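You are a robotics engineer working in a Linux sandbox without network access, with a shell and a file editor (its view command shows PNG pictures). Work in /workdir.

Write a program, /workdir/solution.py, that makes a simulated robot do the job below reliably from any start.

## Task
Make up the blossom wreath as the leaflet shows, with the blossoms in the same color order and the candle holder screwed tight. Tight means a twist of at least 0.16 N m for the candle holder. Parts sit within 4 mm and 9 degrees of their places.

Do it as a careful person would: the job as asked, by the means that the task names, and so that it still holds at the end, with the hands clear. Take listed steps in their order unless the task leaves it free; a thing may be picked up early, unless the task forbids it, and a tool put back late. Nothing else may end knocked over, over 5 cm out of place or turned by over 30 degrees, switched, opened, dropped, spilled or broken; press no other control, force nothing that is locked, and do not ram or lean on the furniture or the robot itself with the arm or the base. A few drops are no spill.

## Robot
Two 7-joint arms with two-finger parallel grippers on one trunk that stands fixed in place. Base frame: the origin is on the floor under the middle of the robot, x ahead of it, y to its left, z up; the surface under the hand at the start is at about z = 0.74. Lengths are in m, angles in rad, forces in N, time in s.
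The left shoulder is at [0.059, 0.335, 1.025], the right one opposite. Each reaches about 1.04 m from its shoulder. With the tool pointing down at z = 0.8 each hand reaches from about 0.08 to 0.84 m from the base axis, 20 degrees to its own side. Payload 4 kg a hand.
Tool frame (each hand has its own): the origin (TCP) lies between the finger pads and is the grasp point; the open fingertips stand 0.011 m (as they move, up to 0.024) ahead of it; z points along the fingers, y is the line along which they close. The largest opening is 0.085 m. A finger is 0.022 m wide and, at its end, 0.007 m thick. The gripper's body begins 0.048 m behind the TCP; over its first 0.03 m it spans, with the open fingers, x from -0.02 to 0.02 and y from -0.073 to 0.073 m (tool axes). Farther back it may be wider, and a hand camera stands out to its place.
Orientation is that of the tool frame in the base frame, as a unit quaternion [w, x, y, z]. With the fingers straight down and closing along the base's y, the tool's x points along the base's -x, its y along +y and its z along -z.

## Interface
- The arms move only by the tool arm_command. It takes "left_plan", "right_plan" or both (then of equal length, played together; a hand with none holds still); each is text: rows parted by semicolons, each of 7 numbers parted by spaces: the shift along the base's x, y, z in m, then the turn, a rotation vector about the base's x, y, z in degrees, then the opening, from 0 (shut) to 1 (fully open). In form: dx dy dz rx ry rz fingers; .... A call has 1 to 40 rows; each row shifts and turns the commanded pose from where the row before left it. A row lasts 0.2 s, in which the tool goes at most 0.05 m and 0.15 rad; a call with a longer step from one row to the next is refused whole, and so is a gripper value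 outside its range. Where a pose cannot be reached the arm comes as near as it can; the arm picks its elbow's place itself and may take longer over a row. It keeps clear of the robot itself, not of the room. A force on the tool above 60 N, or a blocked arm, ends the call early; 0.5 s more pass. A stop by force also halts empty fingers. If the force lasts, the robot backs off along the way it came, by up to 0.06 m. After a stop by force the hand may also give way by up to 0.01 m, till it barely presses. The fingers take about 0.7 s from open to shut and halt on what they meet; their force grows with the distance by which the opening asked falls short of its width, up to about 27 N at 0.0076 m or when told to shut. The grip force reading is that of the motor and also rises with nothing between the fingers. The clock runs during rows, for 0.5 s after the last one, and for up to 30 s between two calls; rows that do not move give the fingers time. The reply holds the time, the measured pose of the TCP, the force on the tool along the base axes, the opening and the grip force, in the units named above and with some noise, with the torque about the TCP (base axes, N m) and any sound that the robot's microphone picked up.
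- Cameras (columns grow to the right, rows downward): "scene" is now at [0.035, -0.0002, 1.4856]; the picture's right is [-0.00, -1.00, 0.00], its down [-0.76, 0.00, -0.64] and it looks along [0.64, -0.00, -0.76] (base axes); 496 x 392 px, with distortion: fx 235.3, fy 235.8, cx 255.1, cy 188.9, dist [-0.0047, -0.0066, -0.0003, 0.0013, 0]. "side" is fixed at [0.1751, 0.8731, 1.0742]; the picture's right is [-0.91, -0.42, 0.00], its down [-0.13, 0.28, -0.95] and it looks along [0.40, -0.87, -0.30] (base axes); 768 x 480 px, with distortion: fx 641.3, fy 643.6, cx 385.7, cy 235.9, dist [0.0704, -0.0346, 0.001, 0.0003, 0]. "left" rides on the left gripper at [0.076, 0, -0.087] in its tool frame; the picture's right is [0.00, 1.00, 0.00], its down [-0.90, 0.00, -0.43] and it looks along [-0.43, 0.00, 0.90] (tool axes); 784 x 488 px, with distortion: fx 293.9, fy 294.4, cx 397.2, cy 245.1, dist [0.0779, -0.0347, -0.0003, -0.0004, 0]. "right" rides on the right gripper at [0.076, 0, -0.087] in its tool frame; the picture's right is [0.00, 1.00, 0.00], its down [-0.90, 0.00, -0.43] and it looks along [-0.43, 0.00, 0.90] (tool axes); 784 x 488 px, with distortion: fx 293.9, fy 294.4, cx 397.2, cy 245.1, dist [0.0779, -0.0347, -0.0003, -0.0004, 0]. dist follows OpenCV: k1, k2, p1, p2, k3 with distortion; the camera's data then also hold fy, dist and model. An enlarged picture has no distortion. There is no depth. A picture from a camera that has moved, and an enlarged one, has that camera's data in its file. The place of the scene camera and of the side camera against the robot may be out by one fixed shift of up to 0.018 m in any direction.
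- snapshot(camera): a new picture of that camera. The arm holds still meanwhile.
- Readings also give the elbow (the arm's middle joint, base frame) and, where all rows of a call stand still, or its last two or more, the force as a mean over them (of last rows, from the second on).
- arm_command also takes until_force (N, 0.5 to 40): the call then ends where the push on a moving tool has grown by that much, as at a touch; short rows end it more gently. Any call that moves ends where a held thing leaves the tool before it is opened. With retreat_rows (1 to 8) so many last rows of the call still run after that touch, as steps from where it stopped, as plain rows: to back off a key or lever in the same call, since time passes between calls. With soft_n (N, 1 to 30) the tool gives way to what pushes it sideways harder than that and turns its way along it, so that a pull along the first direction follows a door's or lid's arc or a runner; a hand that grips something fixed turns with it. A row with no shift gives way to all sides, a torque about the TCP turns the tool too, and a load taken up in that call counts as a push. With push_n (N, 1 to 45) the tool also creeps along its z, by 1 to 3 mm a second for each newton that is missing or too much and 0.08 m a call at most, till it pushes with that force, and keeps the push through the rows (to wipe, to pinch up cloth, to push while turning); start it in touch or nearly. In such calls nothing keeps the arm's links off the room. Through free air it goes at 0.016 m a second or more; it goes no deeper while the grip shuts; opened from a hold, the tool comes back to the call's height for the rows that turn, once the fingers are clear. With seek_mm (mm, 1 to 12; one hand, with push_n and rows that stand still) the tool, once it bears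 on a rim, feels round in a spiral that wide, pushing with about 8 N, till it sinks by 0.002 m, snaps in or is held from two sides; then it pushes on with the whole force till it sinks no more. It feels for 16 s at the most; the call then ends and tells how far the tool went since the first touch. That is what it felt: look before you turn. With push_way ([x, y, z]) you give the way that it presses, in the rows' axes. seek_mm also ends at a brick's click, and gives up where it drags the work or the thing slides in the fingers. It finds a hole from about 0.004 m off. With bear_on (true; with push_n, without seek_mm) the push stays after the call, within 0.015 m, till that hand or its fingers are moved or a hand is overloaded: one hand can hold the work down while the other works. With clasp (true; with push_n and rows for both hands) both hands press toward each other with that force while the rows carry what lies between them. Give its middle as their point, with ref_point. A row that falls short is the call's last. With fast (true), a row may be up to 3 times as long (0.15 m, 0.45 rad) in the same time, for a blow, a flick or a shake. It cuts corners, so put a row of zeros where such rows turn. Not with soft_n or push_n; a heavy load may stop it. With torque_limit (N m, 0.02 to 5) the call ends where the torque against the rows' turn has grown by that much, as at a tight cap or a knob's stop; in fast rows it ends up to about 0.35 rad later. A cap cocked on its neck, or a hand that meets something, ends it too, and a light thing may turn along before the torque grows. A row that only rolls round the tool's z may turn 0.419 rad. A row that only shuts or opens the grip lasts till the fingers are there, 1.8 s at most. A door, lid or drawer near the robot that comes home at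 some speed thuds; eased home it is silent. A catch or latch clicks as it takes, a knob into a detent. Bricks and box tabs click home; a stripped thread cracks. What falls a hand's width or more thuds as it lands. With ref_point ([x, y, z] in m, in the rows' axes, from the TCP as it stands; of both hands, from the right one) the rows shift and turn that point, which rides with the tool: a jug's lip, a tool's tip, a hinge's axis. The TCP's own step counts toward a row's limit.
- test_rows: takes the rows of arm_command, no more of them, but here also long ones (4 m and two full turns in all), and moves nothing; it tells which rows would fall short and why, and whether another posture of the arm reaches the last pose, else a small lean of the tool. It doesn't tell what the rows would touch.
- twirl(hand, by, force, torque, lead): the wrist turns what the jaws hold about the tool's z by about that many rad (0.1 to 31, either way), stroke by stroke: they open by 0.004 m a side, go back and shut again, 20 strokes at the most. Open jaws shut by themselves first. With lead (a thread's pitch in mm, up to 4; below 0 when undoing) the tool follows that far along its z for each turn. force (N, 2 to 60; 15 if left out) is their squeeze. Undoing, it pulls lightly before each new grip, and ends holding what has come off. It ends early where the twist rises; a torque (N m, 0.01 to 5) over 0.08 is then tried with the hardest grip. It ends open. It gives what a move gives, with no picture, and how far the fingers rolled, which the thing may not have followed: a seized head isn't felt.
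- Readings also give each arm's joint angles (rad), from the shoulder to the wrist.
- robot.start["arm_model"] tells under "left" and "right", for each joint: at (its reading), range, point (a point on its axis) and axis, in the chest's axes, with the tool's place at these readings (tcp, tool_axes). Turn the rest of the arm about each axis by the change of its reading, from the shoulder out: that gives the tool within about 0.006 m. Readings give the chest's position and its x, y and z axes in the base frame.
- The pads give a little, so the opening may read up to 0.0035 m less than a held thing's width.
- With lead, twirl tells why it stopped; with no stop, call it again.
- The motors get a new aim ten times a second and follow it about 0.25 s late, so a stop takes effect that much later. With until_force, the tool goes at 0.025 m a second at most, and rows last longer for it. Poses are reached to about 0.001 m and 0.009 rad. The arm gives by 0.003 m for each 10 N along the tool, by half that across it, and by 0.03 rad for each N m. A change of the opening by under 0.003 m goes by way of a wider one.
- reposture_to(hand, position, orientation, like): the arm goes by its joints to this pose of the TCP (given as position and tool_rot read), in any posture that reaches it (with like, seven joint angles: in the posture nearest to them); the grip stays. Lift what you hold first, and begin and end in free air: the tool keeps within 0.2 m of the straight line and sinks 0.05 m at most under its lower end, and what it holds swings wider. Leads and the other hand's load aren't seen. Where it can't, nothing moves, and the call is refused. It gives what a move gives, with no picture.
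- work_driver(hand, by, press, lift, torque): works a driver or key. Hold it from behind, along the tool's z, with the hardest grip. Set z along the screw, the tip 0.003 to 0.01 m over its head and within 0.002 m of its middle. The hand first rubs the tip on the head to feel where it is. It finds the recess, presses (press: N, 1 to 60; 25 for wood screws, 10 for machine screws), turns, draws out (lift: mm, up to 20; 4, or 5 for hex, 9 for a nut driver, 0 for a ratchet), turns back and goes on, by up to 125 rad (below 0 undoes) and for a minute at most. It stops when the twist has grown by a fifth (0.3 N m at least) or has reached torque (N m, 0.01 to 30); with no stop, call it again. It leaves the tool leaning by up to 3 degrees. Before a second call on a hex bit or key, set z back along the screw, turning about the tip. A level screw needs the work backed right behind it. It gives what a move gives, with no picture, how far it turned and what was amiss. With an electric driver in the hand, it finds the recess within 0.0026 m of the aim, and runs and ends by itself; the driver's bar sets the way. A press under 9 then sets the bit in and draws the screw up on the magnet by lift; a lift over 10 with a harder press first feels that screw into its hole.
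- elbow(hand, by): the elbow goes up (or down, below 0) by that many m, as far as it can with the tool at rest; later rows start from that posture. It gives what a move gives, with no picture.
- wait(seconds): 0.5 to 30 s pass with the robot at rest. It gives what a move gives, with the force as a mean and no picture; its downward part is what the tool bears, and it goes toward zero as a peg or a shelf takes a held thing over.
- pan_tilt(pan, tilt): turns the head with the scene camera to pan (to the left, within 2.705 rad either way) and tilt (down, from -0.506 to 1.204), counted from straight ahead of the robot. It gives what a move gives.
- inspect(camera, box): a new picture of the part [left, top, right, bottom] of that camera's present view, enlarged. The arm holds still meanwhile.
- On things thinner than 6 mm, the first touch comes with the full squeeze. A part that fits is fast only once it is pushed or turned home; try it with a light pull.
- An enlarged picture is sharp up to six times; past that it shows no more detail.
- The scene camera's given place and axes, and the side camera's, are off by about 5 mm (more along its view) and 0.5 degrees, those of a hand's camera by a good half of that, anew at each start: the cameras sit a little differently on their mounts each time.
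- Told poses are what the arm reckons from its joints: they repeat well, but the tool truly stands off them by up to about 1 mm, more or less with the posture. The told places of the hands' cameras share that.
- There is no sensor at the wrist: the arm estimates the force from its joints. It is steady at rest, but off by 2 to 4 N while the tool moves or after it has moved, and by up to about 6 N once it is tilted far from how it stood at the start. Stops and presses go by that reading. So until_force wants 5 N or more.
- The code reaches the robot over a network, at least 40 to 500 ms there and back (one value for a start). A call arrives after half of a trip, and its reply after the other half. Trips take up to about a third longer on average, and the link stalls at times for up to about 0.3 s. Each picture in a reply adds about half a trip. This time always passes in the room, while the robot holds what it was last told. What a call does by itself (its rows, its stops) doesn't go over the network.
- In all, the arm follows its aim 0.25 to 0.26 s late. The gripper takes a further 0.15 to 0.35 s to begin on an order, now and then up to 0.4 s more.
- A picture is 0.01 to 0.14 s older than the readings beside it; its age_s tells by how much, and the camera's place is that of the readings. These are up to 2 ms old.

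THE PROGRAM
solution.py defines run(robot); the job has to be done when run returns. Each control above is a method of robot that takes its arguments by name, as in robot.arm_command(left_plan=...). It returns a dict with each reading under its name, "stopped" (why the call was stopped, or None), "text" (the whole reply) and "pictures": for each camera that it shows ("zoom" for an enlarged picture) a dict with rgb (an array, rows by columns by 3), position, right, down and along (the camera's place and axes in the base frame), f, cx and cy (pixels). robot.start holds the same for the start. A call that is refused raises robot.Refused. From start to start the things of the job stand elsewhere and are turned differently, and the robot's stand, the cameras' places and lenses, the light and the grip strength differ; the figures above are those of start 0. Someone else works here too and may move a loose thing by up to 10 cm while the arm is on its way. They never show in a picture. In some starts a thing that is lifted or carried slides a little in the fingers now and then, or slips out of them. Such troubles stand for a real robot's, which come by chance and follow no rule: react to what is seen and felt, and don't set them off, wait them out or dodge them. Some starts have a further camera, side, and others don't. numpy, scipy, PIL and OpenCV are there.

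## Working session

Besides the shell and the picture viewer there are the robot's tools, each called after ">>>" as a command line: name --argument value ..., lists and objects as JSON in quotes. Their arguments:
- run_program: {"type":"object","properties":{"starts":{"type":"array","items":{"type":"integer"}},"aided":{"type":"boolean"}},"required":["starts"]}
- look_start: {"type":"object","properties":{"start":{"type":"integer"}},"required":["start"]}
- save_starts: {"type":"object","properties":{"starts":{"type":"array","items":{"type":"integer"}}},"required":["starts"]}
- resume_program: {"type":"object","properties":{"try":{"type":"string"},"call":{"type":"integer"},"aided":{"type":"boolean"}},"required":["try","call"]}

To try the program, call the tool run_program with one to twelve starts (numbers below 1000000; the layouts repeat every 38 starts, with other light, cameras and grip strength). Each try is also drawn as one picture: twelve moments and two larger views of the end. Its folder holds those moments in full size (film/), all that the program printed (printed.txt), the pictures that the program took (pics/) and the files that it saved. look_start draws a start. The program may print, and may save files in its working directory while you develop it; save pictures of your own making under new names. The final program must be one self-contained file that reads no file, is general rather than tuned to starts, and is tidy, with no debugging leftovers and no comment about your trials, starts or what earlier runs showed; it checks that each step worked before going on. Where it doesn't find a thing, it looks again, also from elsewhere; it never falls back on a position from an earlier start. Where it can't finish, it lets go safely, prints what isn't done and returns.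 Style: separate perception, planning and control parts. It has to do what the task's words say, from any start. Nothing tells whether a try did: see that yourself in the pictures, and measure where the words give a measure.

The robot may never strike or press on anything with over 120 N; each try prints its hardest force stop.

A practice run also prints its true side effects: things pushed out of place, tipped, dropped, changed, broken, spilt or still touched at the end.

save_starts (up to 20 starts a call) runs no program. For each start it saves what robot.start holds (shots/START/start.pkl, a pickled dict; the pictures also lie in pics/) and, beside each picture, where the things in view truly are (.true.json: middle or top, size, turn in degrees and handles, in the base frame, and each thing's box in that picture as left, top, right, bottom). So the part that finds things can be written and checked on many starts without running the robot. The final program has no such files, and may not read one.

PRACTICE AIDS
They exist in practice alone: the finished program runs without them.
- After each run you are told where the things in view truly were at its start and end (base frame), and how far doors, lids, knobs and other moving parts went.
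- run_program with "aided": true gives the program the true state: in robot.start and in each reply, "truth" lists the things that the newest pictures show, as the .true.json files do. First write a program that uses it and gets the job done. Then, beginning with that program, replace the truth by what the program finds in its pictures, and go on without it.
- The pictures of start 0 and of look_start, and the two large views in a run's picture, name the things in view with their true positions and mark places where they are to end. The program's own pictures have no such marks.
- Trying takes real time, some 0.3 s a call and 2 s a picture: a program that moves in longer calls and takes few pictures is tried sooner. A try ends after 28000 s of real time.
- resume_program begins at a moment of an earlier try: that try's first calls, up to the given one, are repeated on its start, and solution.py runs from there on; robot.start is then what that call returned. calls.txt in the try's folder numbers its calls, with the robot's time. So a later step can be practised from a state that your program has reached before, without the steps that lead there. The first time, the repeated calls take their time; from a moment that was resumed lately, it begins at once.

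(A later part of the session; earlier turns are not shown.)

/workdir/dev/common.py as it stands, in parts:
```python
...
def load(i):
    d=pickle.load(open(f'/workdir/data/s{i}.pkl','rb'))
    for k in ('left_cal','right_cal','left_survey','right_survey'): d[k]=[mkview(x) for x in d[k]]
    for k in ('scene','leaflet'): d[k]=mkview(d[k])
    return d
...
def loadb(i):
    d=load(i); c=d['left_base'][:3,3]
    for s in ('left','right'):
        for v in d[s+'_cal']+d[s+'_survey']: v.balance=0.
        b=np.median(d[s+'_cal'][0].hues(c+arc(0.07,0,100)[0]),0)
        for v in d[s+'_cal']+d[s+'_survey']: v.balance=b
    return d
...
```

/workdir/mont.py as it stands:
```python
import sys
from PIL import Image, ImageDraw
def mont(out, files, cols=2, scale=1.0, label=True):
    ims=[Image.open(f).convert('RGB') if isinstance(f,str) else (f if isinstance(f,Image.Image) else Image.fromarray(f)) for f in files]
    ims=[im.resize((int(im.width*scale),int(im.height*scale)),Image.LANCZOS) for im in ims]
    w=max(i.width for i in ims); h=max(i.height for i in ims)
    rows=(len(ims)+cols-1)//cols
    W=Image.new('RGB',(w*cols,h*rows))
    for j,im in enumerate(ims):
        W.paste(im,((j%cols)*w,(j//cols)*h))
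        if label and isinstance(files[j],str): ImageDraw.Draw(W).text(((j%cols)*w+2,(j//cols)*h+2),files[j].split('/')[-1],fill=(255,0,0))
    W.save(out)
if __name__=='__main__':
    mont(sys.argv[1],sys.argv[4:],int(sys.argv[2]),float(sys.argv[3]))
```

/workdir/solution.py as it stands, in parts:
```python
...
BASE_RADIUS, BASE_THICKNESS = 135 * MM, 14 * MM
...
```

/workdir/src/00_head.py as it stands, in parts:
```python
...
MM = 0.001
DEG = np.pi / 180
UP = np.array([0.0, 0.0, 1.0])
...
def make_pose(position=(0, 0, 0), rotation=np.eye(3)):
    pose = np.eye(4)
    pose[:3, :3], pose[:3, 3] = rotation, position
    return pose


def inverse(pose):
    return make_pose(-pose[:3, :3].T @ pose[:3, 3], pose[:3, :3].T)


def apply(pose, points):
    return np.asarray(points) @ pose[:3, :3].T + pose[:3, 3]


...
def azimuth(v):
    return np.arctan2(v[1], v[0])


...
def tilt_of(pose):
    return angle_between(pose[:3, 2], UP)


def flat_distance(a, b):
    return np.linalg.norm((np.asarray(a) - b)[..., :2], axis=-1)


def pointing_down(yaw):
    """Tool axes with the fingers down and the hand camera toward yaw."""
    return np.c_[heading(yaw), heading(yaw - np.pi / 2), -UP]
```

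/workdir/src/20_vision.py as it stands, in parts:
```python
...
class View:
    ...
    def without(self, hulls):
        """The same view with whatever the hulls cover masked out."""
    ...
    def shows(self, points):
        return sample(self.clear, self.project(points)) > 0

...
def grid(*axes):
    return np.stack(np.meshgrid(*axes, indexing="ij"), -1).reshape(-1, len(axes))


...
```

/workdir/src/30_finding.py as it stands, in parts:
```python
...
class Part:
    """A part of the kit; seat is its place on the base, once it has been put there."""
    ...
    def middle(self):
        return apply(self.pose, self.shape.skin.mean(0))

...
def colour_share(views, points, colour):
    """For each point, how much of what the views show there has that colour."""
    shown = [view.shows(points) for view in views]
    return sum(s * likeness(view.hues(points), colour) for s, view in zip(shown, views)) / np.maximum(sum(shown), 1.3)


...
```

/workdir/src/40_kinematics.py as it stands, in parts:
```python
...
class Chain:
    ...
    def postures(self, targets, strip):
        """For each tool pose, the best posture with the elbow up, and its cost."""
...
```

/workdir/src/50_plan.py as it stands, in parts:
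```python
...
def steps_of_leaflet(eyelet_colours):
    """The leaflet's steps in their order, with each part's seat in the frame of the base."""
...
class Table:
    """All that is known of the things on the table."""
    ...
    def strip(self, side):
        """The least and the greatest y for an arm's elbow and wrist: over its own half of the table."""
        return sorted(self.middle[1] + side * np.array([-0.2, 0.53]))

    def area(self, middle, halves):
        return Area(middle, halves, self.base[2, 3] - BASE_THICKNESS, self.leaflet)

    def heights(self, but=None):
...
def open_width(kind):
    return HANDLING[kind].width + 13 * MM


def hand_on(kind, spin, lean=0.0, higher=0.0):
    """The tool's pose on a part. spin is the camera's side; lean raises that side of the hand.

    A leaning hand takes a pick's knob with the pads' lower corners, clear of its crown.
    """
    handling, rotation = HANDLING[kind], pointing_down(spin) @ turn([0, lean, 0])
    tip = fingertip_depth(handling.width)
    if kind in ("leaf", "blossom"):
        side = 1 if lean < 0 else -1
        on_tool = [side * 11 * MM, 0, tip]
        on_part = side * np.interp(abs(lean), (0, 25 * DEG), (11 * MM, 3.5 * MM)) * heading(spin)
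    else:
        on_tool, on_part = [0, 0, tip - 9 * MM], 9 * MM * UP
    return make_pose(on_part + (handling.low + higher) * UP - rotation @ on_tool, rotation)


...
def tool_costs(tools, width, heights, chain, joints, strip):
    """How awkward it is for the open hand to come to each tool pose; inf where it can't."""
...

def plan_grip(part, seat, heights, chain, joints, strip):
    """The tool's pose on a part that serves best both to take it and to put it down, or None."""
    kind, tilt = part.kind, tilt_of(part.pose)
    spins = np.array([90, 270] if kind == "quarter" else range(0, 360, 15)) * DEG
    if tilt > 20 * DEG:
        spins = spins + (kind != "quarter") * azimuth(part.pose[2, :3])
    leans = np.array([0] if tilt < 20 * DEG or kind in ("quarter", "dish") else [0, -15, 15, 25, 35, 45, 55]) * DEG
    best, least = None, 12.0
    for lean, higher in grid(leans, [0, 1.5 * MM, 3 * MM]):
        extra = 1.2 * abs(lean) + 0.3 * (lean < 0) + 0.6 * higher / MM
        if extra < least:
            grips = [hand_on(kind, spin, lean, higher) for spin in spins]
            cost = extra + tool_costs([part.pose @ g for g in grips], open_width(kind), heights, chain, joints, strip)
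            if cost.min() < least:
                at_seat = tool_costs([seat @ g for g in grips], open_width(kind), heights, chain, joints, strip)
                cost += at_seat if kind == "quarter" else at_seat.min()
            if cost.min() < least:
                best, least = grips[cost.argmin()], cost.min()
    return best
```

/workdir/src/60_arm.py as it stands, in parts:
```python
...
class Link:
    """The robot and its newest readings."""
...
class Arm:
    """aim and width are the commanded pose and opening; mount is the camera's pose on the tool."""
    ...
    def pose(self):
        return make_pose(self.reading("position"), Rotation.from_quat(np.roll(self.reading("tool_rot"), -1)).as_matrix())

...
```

View /workdir/v/a.png

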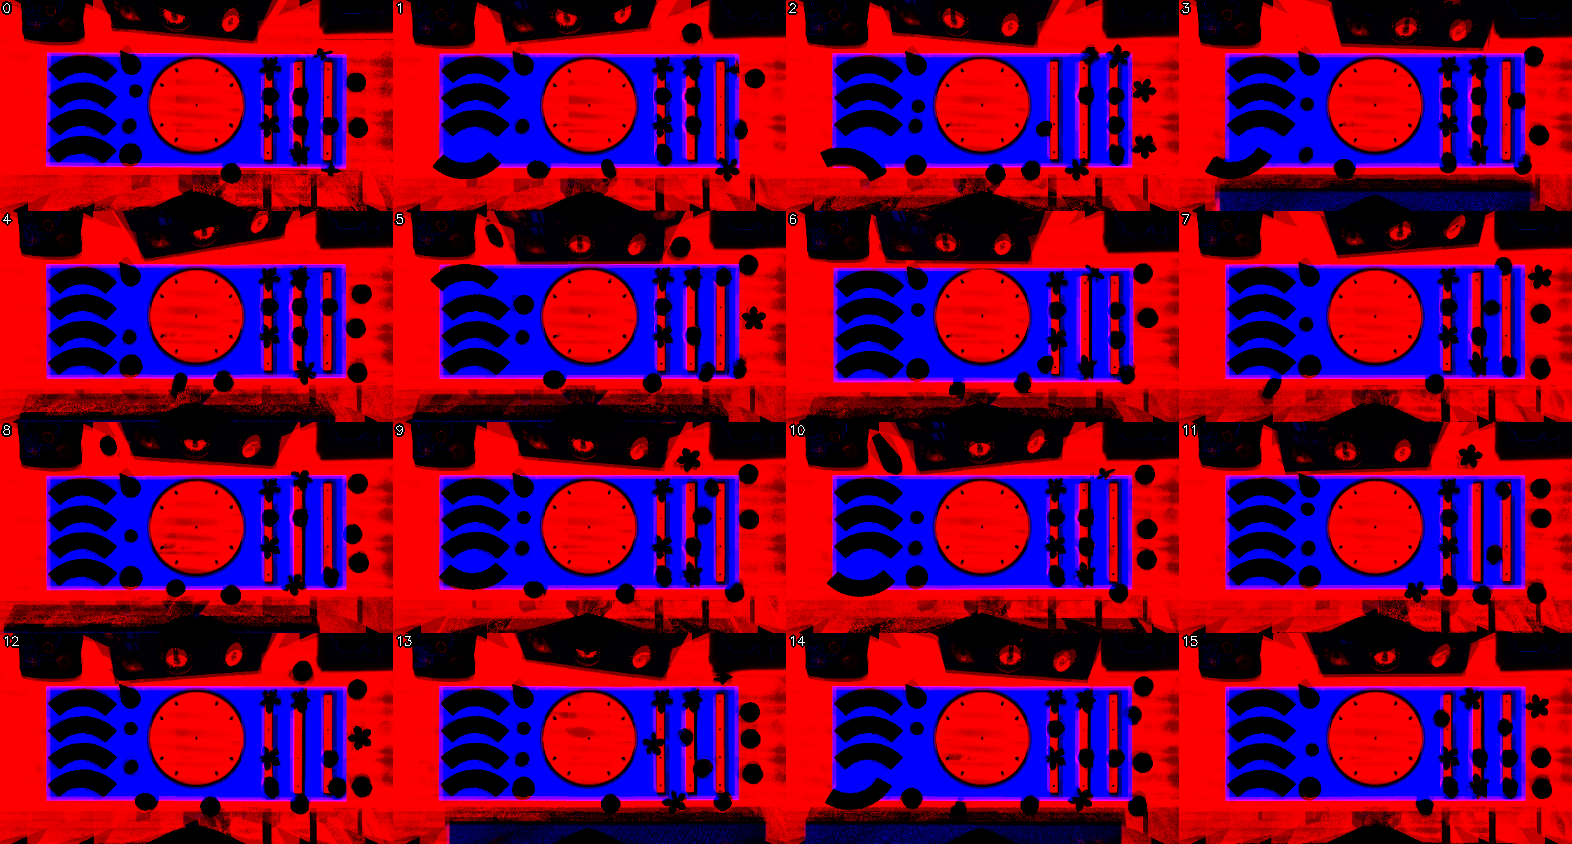

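```bash
cd /workdir && cat > src/37_terrain.py <<'E'
# =============================================================================
# Perception: what else lies on the table
# =============================================================================

MAT_THICKNESS, RACK_HEIGHT, CLUTTER_HEIGHT = 8 * MM, 18 * MM, 80 * MM


def map_terrain(views, area, base, parts):
    """Hulls of the mat, of the racks across it and of the other things behind it."""
    views = [view.without(hull for part in parts for hull in part.hulls) for view in views]
    points = area.points

    def morphed(mask, operation, *size):
        return cv2.morphologyEx(np.uint8(mask), operation, np.ones([int(s / area.CELL) | 1 for s in size])) > 0

    def blobs(mask):
        outlines = cv2.findContours(np.uint8(mask), cv2.RETR_EXTERNAL, cv2.CHAIN_APPROX_SIMPLE)[0]
        return [cv2.convexHull(o)[:, 0] for o in sorted(outlines, key=cv2.contourArea, reverse=True)]

    def hulls(outlines, height):
        return [points[0, 0] + np.c_[o[:, ::-1] * area.CELL, np.full(len(o), height)] for o in outlines]

    on_base = flat_distance(points, base[:3, 3]) < BASE_RADIUS + 5 * MM
    bare_mat = morphed(colour_share(views, points, "mat") > 0.7, cv2.MORPH_OPEN, 6 * MM, 6 * MM)
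    mat = cv2.boxPoints(cv2.minAreaRect(blobs(morphed(bare_mat | on_base, cv2.MORPH_CLOSE, 0.01, 0.08))[0]))
    on_mat = cv2.fillConvexPoly(np.zeros(on_base.shape, np.uint8), np.int32(mat), 1) > 0
    inner = morphed(on_mat, cv2.MORPH_ERODE, 0.03, 0.03) & ~on_base
    raised = points + RACK_HEIGHT * UP
    racks = morphed((colour_share(views, raised, "wood") > 0.6) & inner, cv2.MORPH_OPEN, 0.012, 0.012)
    racks = morphed(racks, cv2.MORPH_DILATE, 0.14, 0) & inner & (colour_share(views, raised, "mat") < 0.5)
    table = points - MAT_THICKNESS * UP
    covered = (colour_share(views, table, "wood") < 0.15) & (sum(view.shows(table) for view in views) > 0)
    beside_leaflet = abs(apply(inverse(area.leaflet), table)[..., 1]) > 0.28
    behind = points[..., 0] > base[0, 3] + BASE_RADIUS
    clutter = morphed(covered & behind & beside_leaflet & ~on_mat, cv2.MORPH_OPEN, 0.03, 0.03)
    return hulls([mat], 0) + hulls(blobs(racks), RACK_HEIGHT) + hulls(blobs(clutter), CLUTTER_HEIGHT)
E
python dev/t.py
```

```text
0: yellow blossom NONE(0,-77) yellow blossom NONE(1,-91) purple blossom NONE(0,-53) purple blossom NONE(0,-130) white blossom(64,177) lean 55 tool 52 green leaf NONE(0,-77) green leaf NONE(1,16) green leaf NONE(1,144) green leaf(49,19) lean 45 tool 12 3s | 1: purple blossom(53,-81) lean 45 tool 8 3s | 2: yellow blossom(52,43) lean 35 tool 20 2s | 3: green quarter NONE(1,11) pink blossom NONE(5,-178) white blossom NONE(0,15) green leaf NONE(1,121) 2s | 4: 2s | 5: green quarter NONE(0,65) white candle NONE(1,34) pink blossom NONE(0,9) 2s | 6: brass holder(56,-174) lean 45 tool 16 pink blossom(52,42) lean 15 tool 37 green leaf(38,-59) lean 15 tool 23 3s | 7: purple blossom NONE(0,94) purple blossom NONE(1,68) green leaf NONE(1,-95) green leaf NONE(0,124) green leaf NONE(1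,10) green leaf NONE(1,-38) 3s | 8: pink blossom(42,-4) lean 0 tool 42 green leaf NONE(11,146) 3s | 9: 2s | 10: green leaf(50,30) lean 35 tool 18 2s | 11: yellow blossom NONE(0,100) yellow blossom NONE(1,30) pink blossom NONE(1,52) pink blossom NONE(1,77) purple blossom NONE(6,102) purple blossom NONE(1,-68) green leaf NONE(1,-98) green leaf NONE(1,14) green leaf NONE(1,-69) green leaf NONE(1,-53) 4s | 12: yellow blossom NONE(1,176) yellow blossom NONE(1,49) pink blossom NONE(0,71) pink blossom NONE(2,129) purple blossom NONE(0,-81) purple blossom NONE(1,32) green leaf NONE(1,-119) green leaf NONE(0,69) green leaf NONE(1,51) green leaf NONE(1,78) 3s | 13: green quarter NONE(0,-17) brass dish NONE(1,-62) purple blossom NONE(52,9) white blossom NONE(1,0) green leaf NONE(1,-7) 2s | 14: green quarter NONE(0,-6) brass holder(56,177) lean 55 tool 1 pink blossom NONE(0,118) white blossom NONE(0,87) green leaf NONE(0,70) 3s | 15: purple blossom NONE(0,-163) purple blossom NONE(0,46) green leaf NONE(0,-84) green leaf NONE(0,11) green leaf NONE(0,155) green leaf NONE(1,-33) 3s | 16: green quarter NONE(0,-34) 2s | 17: pink blossom NONE(0,42) white blossom NONE(1,38) 2s | 18: green quarter NONE(0,-3) pink blossom NONE(0,7) green leaf NONE(1,120) 2s | 19: green leaf(36,-89) lean 15 tool 22 2s
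```

View /workdir/v/a.png

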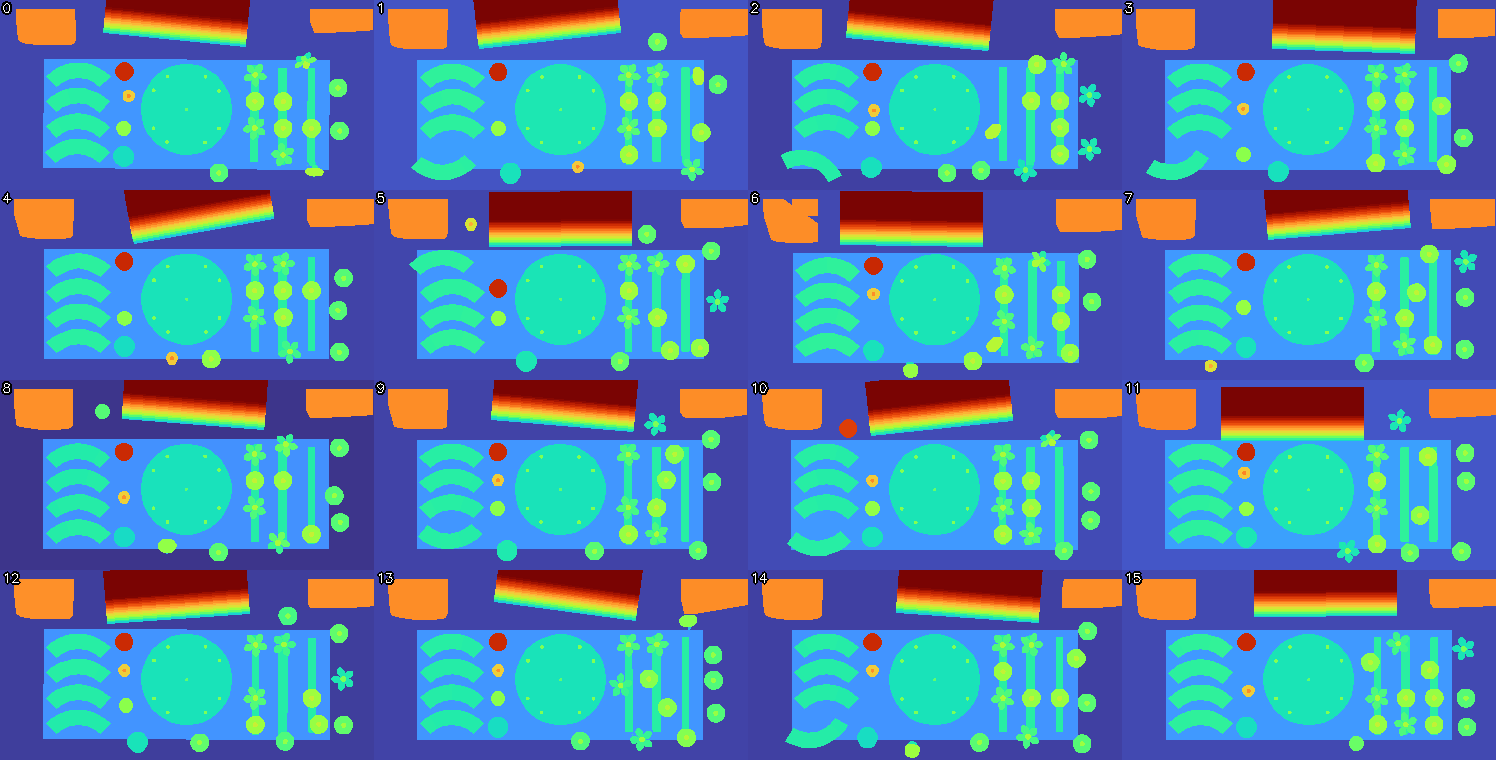

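```bash
cd /workdir && cat > dev/t2.py <<'E'
exec(open('dev/common.py').read())
class R: pass
r=R(); r.start=pickle.load(open('shots/0/start.pkl','rb')); link=Link(r); arms=[Arm(link,n) for n in('left','right')]
a=arms[1]; print(a.chain.low,a.chain.high); print(a.chain.points)
np.set_printoptions(precision=1,linewidth=250)
ys=np.arange(0.25,-0.62,-0.08); print(ys)
for x in np.arange(0.18,0.85,0.04):
    Ts=np.array([[make_pose([x,y,0.79],pointing_down(w)) for w in np.arange(0,360,45)*DEG] for y in ys])
    q,c=a.chain.postures(Ts.reshape(-1,4,4),(-2,2)); print(round(x,2),c.reshape(len(ys),-1).min(1))
for i in range(20): print(i,load(i)['left_base'][:2,3].round(2).tolist(),end='; ')
E
python dev/t2.py
```

```text
[-3.0543 -2.1991 -3.0543  0.0349 -3.0543 -2.042  -3.0543] [3.0543 2.1991 3.0543 2.5307 3.0543 2.042  3.0543]
[[ 0.06   -0.3301  0.8963]
 [ 0.0576 -0.3349  1.0247]
 [ 0.1397 -0.3837  1.2123]
 [ 0.2222 -0.4214  1.4022]
 [ 0.3907 -0.3131  1.3441]
 [ 0.4775 -0.2607  1.3134]
 [ 0.4775 -0.2604  1.146 ]]
[ 0.2  0.2  0.1  0.  -0.1 -0.2 -0.2 -0.3 -0.4 -0.5 -0.6]
0.18 [0.  0.  0.  0.  0.8 inf inf inf inf inf 2.1]
0.22 [0.  0.  0.  0.  0.4 inf inf inf inf inf 1.2]
0.26 [0.  0.  0.  0.  0.2 1.3 inf inf inf inf 0.6]
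0.3 [0.  0.  0.  0.  0.  0.5 1.7 inf inf 1.  0.2]
0.34 [0.  0.  0.  0.  0.  0.1 0.6 1.  0.8 0.3 0. ]
0.38 [0.  0.  0.  0.  0.  0.  0.1 0.2 0.2 0.  0. ]
0.42 [0. 0. 0. 0. 0. 0. 0. 0. 0. 0. 0.]
0.46 [0. 0. 0. 0. 0. 0. 0. 0. 0. 0. 0.]
0.5 [0.9 0.  0.  0.  0.  0.  0.  0.  0.  0.  0. ]
0.54 [inf  0.  0.  0.  0.  0.  0.  0.  0.  0.  0.]
0.58 [inf 0.2 0.  0.  0.  0.  0.  0.  0.  0.  0. ]
0.62 [inf inf  0.  0.  0.  0.  0.  0.  0.  0.  0.]
0.66 [inf inf inf  0.  0.  0.  0.  0.  0.  0.  0.]
0.7 [inf inf inf 0.4 0.  0.  0.  0.  0.  0.  0. ]
0.74 [inf inf inf inf 0.9 0.  0.  0.  0.  0.  0. ]
0.78 [inf inf inf inf inf inf 0.7 0.1 0.2 inf inf]
0.82 [inf inf inf inf inf inf inf inf inf inf inf]
0 [0.55, 0.06]; 1 [0.57, -0.05]; 2 [0.51, -0.05]; 3 [0.42, 0.0]; 4 [0.47, -0.05]; 5 [0.46, -0.05]; 6 [0.47, -0.05]; 7 [0.57, 0.0]; 8 [0.46, -0.1]; 9 [0.51, -0.0]; 10 [0.51, 0.05]; 11 [0.56, 0.1]; 12 [0.57, 0.1]; 13 [0.42, 0.05]; 14 [0.41, -0.05]; 15 [0.57, 0.0]; 16 [0.47, -0.05]; 17 [0.42, -0.1]; 18 [0.41, -0.1]; 19 [0.47, 0.0]; 
```

```bash
cd /workdir && python - <<'E'
s=open('src/50_plan.py').read()
s=s.replace('''        on_tool, on_part = [0, 0, tip - 9 * MM], 9 * MM * UP
''','''        corner = 9 * MM * np.cos(lean) + 11.5 * MM * abs(np.sin(lean))
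        on_tool, on_part = [0, 0, tip - 9 * MM], max(9 * MM, corner + 2.5 * MM - handling.low) * UP
''')
i=s.index('def plan_grip')
s=s[:i]+'''def plan_grip(part, seat, heights, chain, joints, strip):
    """The tool's pose on a part that serves best both to take it and to put it down, and its cost."""
    kind, tipped = part.kind, tilt_of(part.pose) > 20 * DEG
    spins = np.array([90, 270] if kind == "quarter" else range(0, 360, 15)) * DEG
    if tipped and kind != "quarter":
        spins += azimuth(part.pose[2, :3])
    leans = np.array([0, 10, -10, 18, -18, 26, -26, 35, -35] + tipped * [45, 55]) * DEG
    best, least = None, 12.0
    for lean, higher in grid(leans, [0, 1.5 * MM, 3 * MM]):
        extra = (1.2 if tipped else 4) * abs(lean) + 0.2 * (lean < 0) + 0.6 * higher / MM
        if extra < least:
            grips = [hand_on(kind, spin, lean, higher) for spin in spins]
            cost = extra + tool_costs([part.pose @ g for g in grips], open_width(kind), heights, chain, joints, strip)
            if cost.min() < least:
                at_seat = tool_costs([seat @ g for g in grips], open_width(kind), heights, chain, joints, strip)
                cost += at_seat if kind == "quarter" else at_seat.min()
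            if cost.min() < least:
                best, least = grips[cost.argmin()], cost.min()
    return best, least
'''
open('src/50_plan.py','w').write(s)
E
cat > dev/t.py <<'E'
exec(open('dev/common.py').read())
from multiprocessing import Pool
class R: pass
def setup(i):
    d=loadb(i); V=d['left_survey']+d['right_survey']; T=Table(d['left_base']); T.leaflet=pickle.load(open('data/leaflet.pkl','rb'))[i]; T.parts=[Part(*f) for f in pickle.load(open('data/found.pkl','rb'))[i]]
    T.terrain=map_terrain(V,T.area(T.middle,(0.3,0.56)),T.base,T.parts)
    r=R(); r.start=pickle.load(open(f'shots/{i}/start.pkl','rb')); link=Link(r); return T,[Arm(link,n) for n in('left','right')]
def job(i):
    T,arms=setup(i); s=f'{i}:'; t=time.time()
    for st in steps_of_leaflet(['purple','green','yellow','pink','green','white']*2):
        o=[]
        for p in T.parts:
            if (p.kind,p.colour)==(st.kind,st.colour) and p.seat is None:
                a=arms[int(p.middle[1]<T.middle[1])]; o.append((*plan_grip(p,T.base@st.seat,T.heights(p),a.chain,a.joints,T.strip(a.side)),p))
        g,c,p=min(o,key=lambda x:x[1])
        if g is None: s+=f' {p} NONE({tilt_of(p.pose)/DEG:.0f},{p.middle[:2].round(2)})'
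        elif c>1.5 or abs(g[2,0])>0.1: s+=f' {p.kind[0]}({tilt_of(p.pose)/DEG:.0f}) L{np.arcsin(g[2,0])/DEG:.0f} c{c:.1f}'
        p.seat=st.seat; p.pose=T.base@st.seat
    return s+f' {time.time()-t:.0f}s'
if __name__=='__main__': print('\n'.join(Pool(2).map(job,range(20),1)))
E
python dev/t.py
```

```text
multiprocessing.pool.RemoteTraceback: 
"""
Traceback (most recent call last):
  File "/workdir/dev/t.py", line 14, in job
    a=arms[int(p.middle[1]<T.middle[1])]; o.append((*plan_grip(p,T.base@st.seat,T.heights(p),a.chain,a.joints,T.strip(a.side)),p))
                                                     ~~~~~~~~~^^^^^^^^^^^^^^^^^^^^^^^^^^^^^^^^^^^^^^^^^^^^^^^^^^^^^^^^^^^^^^^^
  File "/workdir/src/50_plan.py", line 145, in plan_grip
    leans = np.array([0, 10, -10, 18, -18, 26, -26, 35, -35] + tipped * [45, 55]) * DEG
                                                               ~~~~~~~^~~~~~~~~~
TypeError: can't multiply sequence by non-int of type 'numpy.bool'
"""

The above exception was the direct cause of the following exception:

Traceback (most recent call last):
  File "/workdir/dev/t.py", line 20, in <module>
    if __name__=='__main__': print('\n'.join(Pool(2).map(job,range(20),1)))
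                                             ~~~~~~~~~~~^^^^^^^^^^^^^^^^^
TypeError: can't multiply sequence by non-int of type 'numpy.bool'
```

```bash
cd /workdir && sed -i 's/35, -35\] + tipped \* \[45, 55\])/35, -35, 45, 55])/' src/50_plan.py && python dev/t.py
```

```text
0: q(0) L0 c1.8 l(1) L10 c1.1 l(49) L45 c2.2 b(64) L55 c4.3 b(1) L10 c1.1 b(0) L10 c1.1 12s
1: green quarter NONE(0,[0.59 0.28]) q(0) L0 c1.8 b(53) L45 c2.3 12s
2: q(1) L0 c1.8 l(0) L-10 c1.5 b(52) L26 c1.6 9s
3: q(0) L0 c1.6 green quarter NONE(1,[0.24 0.39]) d(9) L10 c1.3 h(1) L-10 c1.6 l(1) L-18 c2.3 b(0) L-18 c2.3 b(5) L-18 c2.4 12s
4: q(0) L0 c1.8 l(0) L-10 c1.6 7s
5: green quarter NONE(0,[0.58 0.31]) b(0) L-10 c1.6 b(1) L10 c1.5 b(0) L-10 c1.9 c(1) L-10 c1.7 7s
6: q(0) L0 c1.5 q(0) L0 c1.8 h(56) L45 c2.5 l(38) L18 c1.2 l(1) L10 c1.3 b(52) L-10 c1.4 15s
7: q(0) L0 c1.6 q(0) L0 c1.8 l(1) L10 c1.1 b(0) L10 c1.0 7s
8: q(0) L0 c1.8 l(11) L-18 c2.9 b(42) L35 c2.1 b(1) L-10 c1.6 13s
9: q(0) L0 c1.8 d(12) L10 c1.4 8s
10: q(0) L0 c1.6 q(0) L0 c1.9 l(50) L35 c2.1 b(0) L10 c1.4 10s
11: q(0) L0 c1.8 l(1) L18 c1.8 l(1) L-10 c1.1 b(1) L10 c1.1 b(1) L10 c1.1 b(1) L10 c1.1 b(6) L10 c1.1 c(1) L10 c1.4 15s
12: q(0) L0 c1.8 d(10) L-10 c1.5 l(0) L18 c1.7 b(2) L10 c1.1 b(0) L10 c1.0 b(1) L10 c1.1 b(1) L10 c1.1 13s
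13: q(0) L0 c1.7 q(0) L10 c4.6 d(1) L-18 c2.3 l(1) L-18 c2.2 b(1) L-18 c3.0 b(0) L10 c1.2 b(1) L10 c1.4 purple blossom NONE(52,[ 0.59 -0.33]) 20s
14: q(0) L0 c1.6 green quarter NONE(0,[0.25 0.3 ]) d(1) L-10 c1.6 h(56) L55 c2.7 l(0) L-18 c3.0 b(0) L-18 c2.1 b(0) L-18 c2.4 22s
15: q(0) L0 c1.8 l(0) L10 c1.0 b(0) L10 c1.0 9s
16: q(0) L0 c1.6 q(0) L-18 c4.6 l(0) L-10 c1.5 b(1) L10 c1.6 c(1) L10 c1.4 13s
17: q(0) L0 c1.6 q(0) L-10 c2.5 b(1) L-18 c2.8 b(0) L-18 c2.6 13s
18: q(0) L0 c1.6 q(0) L-18 c4.3 l(1) L-18 c2.1 b(0) L10 c1.1 b(0) L-26 c3.2 b(1) L10 c1.6 22s
19: q(0) L0 c1.6 q(0) L0 c1.9 l(36) L10 c1.0 b(0) L10 c1.3 13s
```

```bash
cd /workdir && ls runs | tail -3 && cat runs/009_start19/calls.txt | head -8 | cut -c1-300; python - <<'E'
import pickle
d=pickle.load(open('/workdir/shots/0/start.pkl','rb')); print([k for k in d]); print(d['text'][:1500] if 'text' in d else '')
E
ls runs/009_start19/pics | head; python -c "
import cv2,glob
for f in sorted(glob.glob('/workdir/runs/009_start19/pics/*zoom*.png'))[:3]: print(f,cv2.imread(f).shape)"
```

```text
009_start17
009_start18
009_start19
1 4.2 s arm_command
2 6.2 s arm_command
3 6.3 s inspect
4 8.6 s arm_command
5 8.7 s inspect
6 12.0 s arm_command
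7 12.1 s inspect
8 15.8 s arm_command
['stopped', 'text', 'clock', 'left_position', 'left_tool_rot', 'left_contact_force', 'left_ft_torque', 'left_opening', 'left_gripper_force', 'left_joint angles', 'left_elbow', 'right_position', 'right_tool_rot', 'right_contact_force', 'right_ft_torque', 'right_opening', 'right_gripper_force', 'right_joint angles', 'right_elbow', 'chest position', 'chest axes', 'head pan, tilt', 'pictures', 'arm_model']
clock: 0.0
left_position: [0.5056, 0.1995, 1.0306]
left_tool_rot: [0.0, 0.0, 1.0, 0.0]
left_contact_force: [0.0, 0.0, 0.0]
left_ft_torque: [0.0, 0.0, 0.0]
left_opening: 0.0851
left_gripper_force: 0.1
left_joint angles: [-0.136, 0.468, -0.665, 1.405, 0.288, 1.367, 2.608]
left_elbow: [0.244, 0.3621, 1.4019]
right_position: [0.4776, -0.2605, 1.004]
right_tool_rot: [0.0, 0.001, 1.0, 0.0]
right_contact_force: [0.0, 0.0, 0.0]
right_ft_torque: [0.0, 0.0, 0.0]
right_opening: 0.0851
right_gripper_force: 0.0
right_joint angles: [-0.469, 0.469, -0.946, 1.599, 0.394, 1.276, 2.599]
right_elbow: [0.2221, -0.4211, 1.402]
chest position: [0.0, -0.0001, 1.0247]
chest axes: [[1.0, 0.0, 0.0], [0.0, 1.0, 0.0], [0.0, 0.0, 1.0]]
head pan, tilt: [-0.002, 0.871]
000_left.json
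000_left.png
000_right.json
000_right.png
000_scene.json
000_scene.png
000_side.json
000_side.png
004_zoom.json
004_zoom.png
/workdir/runs/009_start19/pics/004_zoom.png (488, 784, 3)
/workdir/runs/009_start19/pics/006_zoom.png (488, 784, 3)
/workdir/runs/009_start19/pics/009_zoom.png (488, 784, 3)
```

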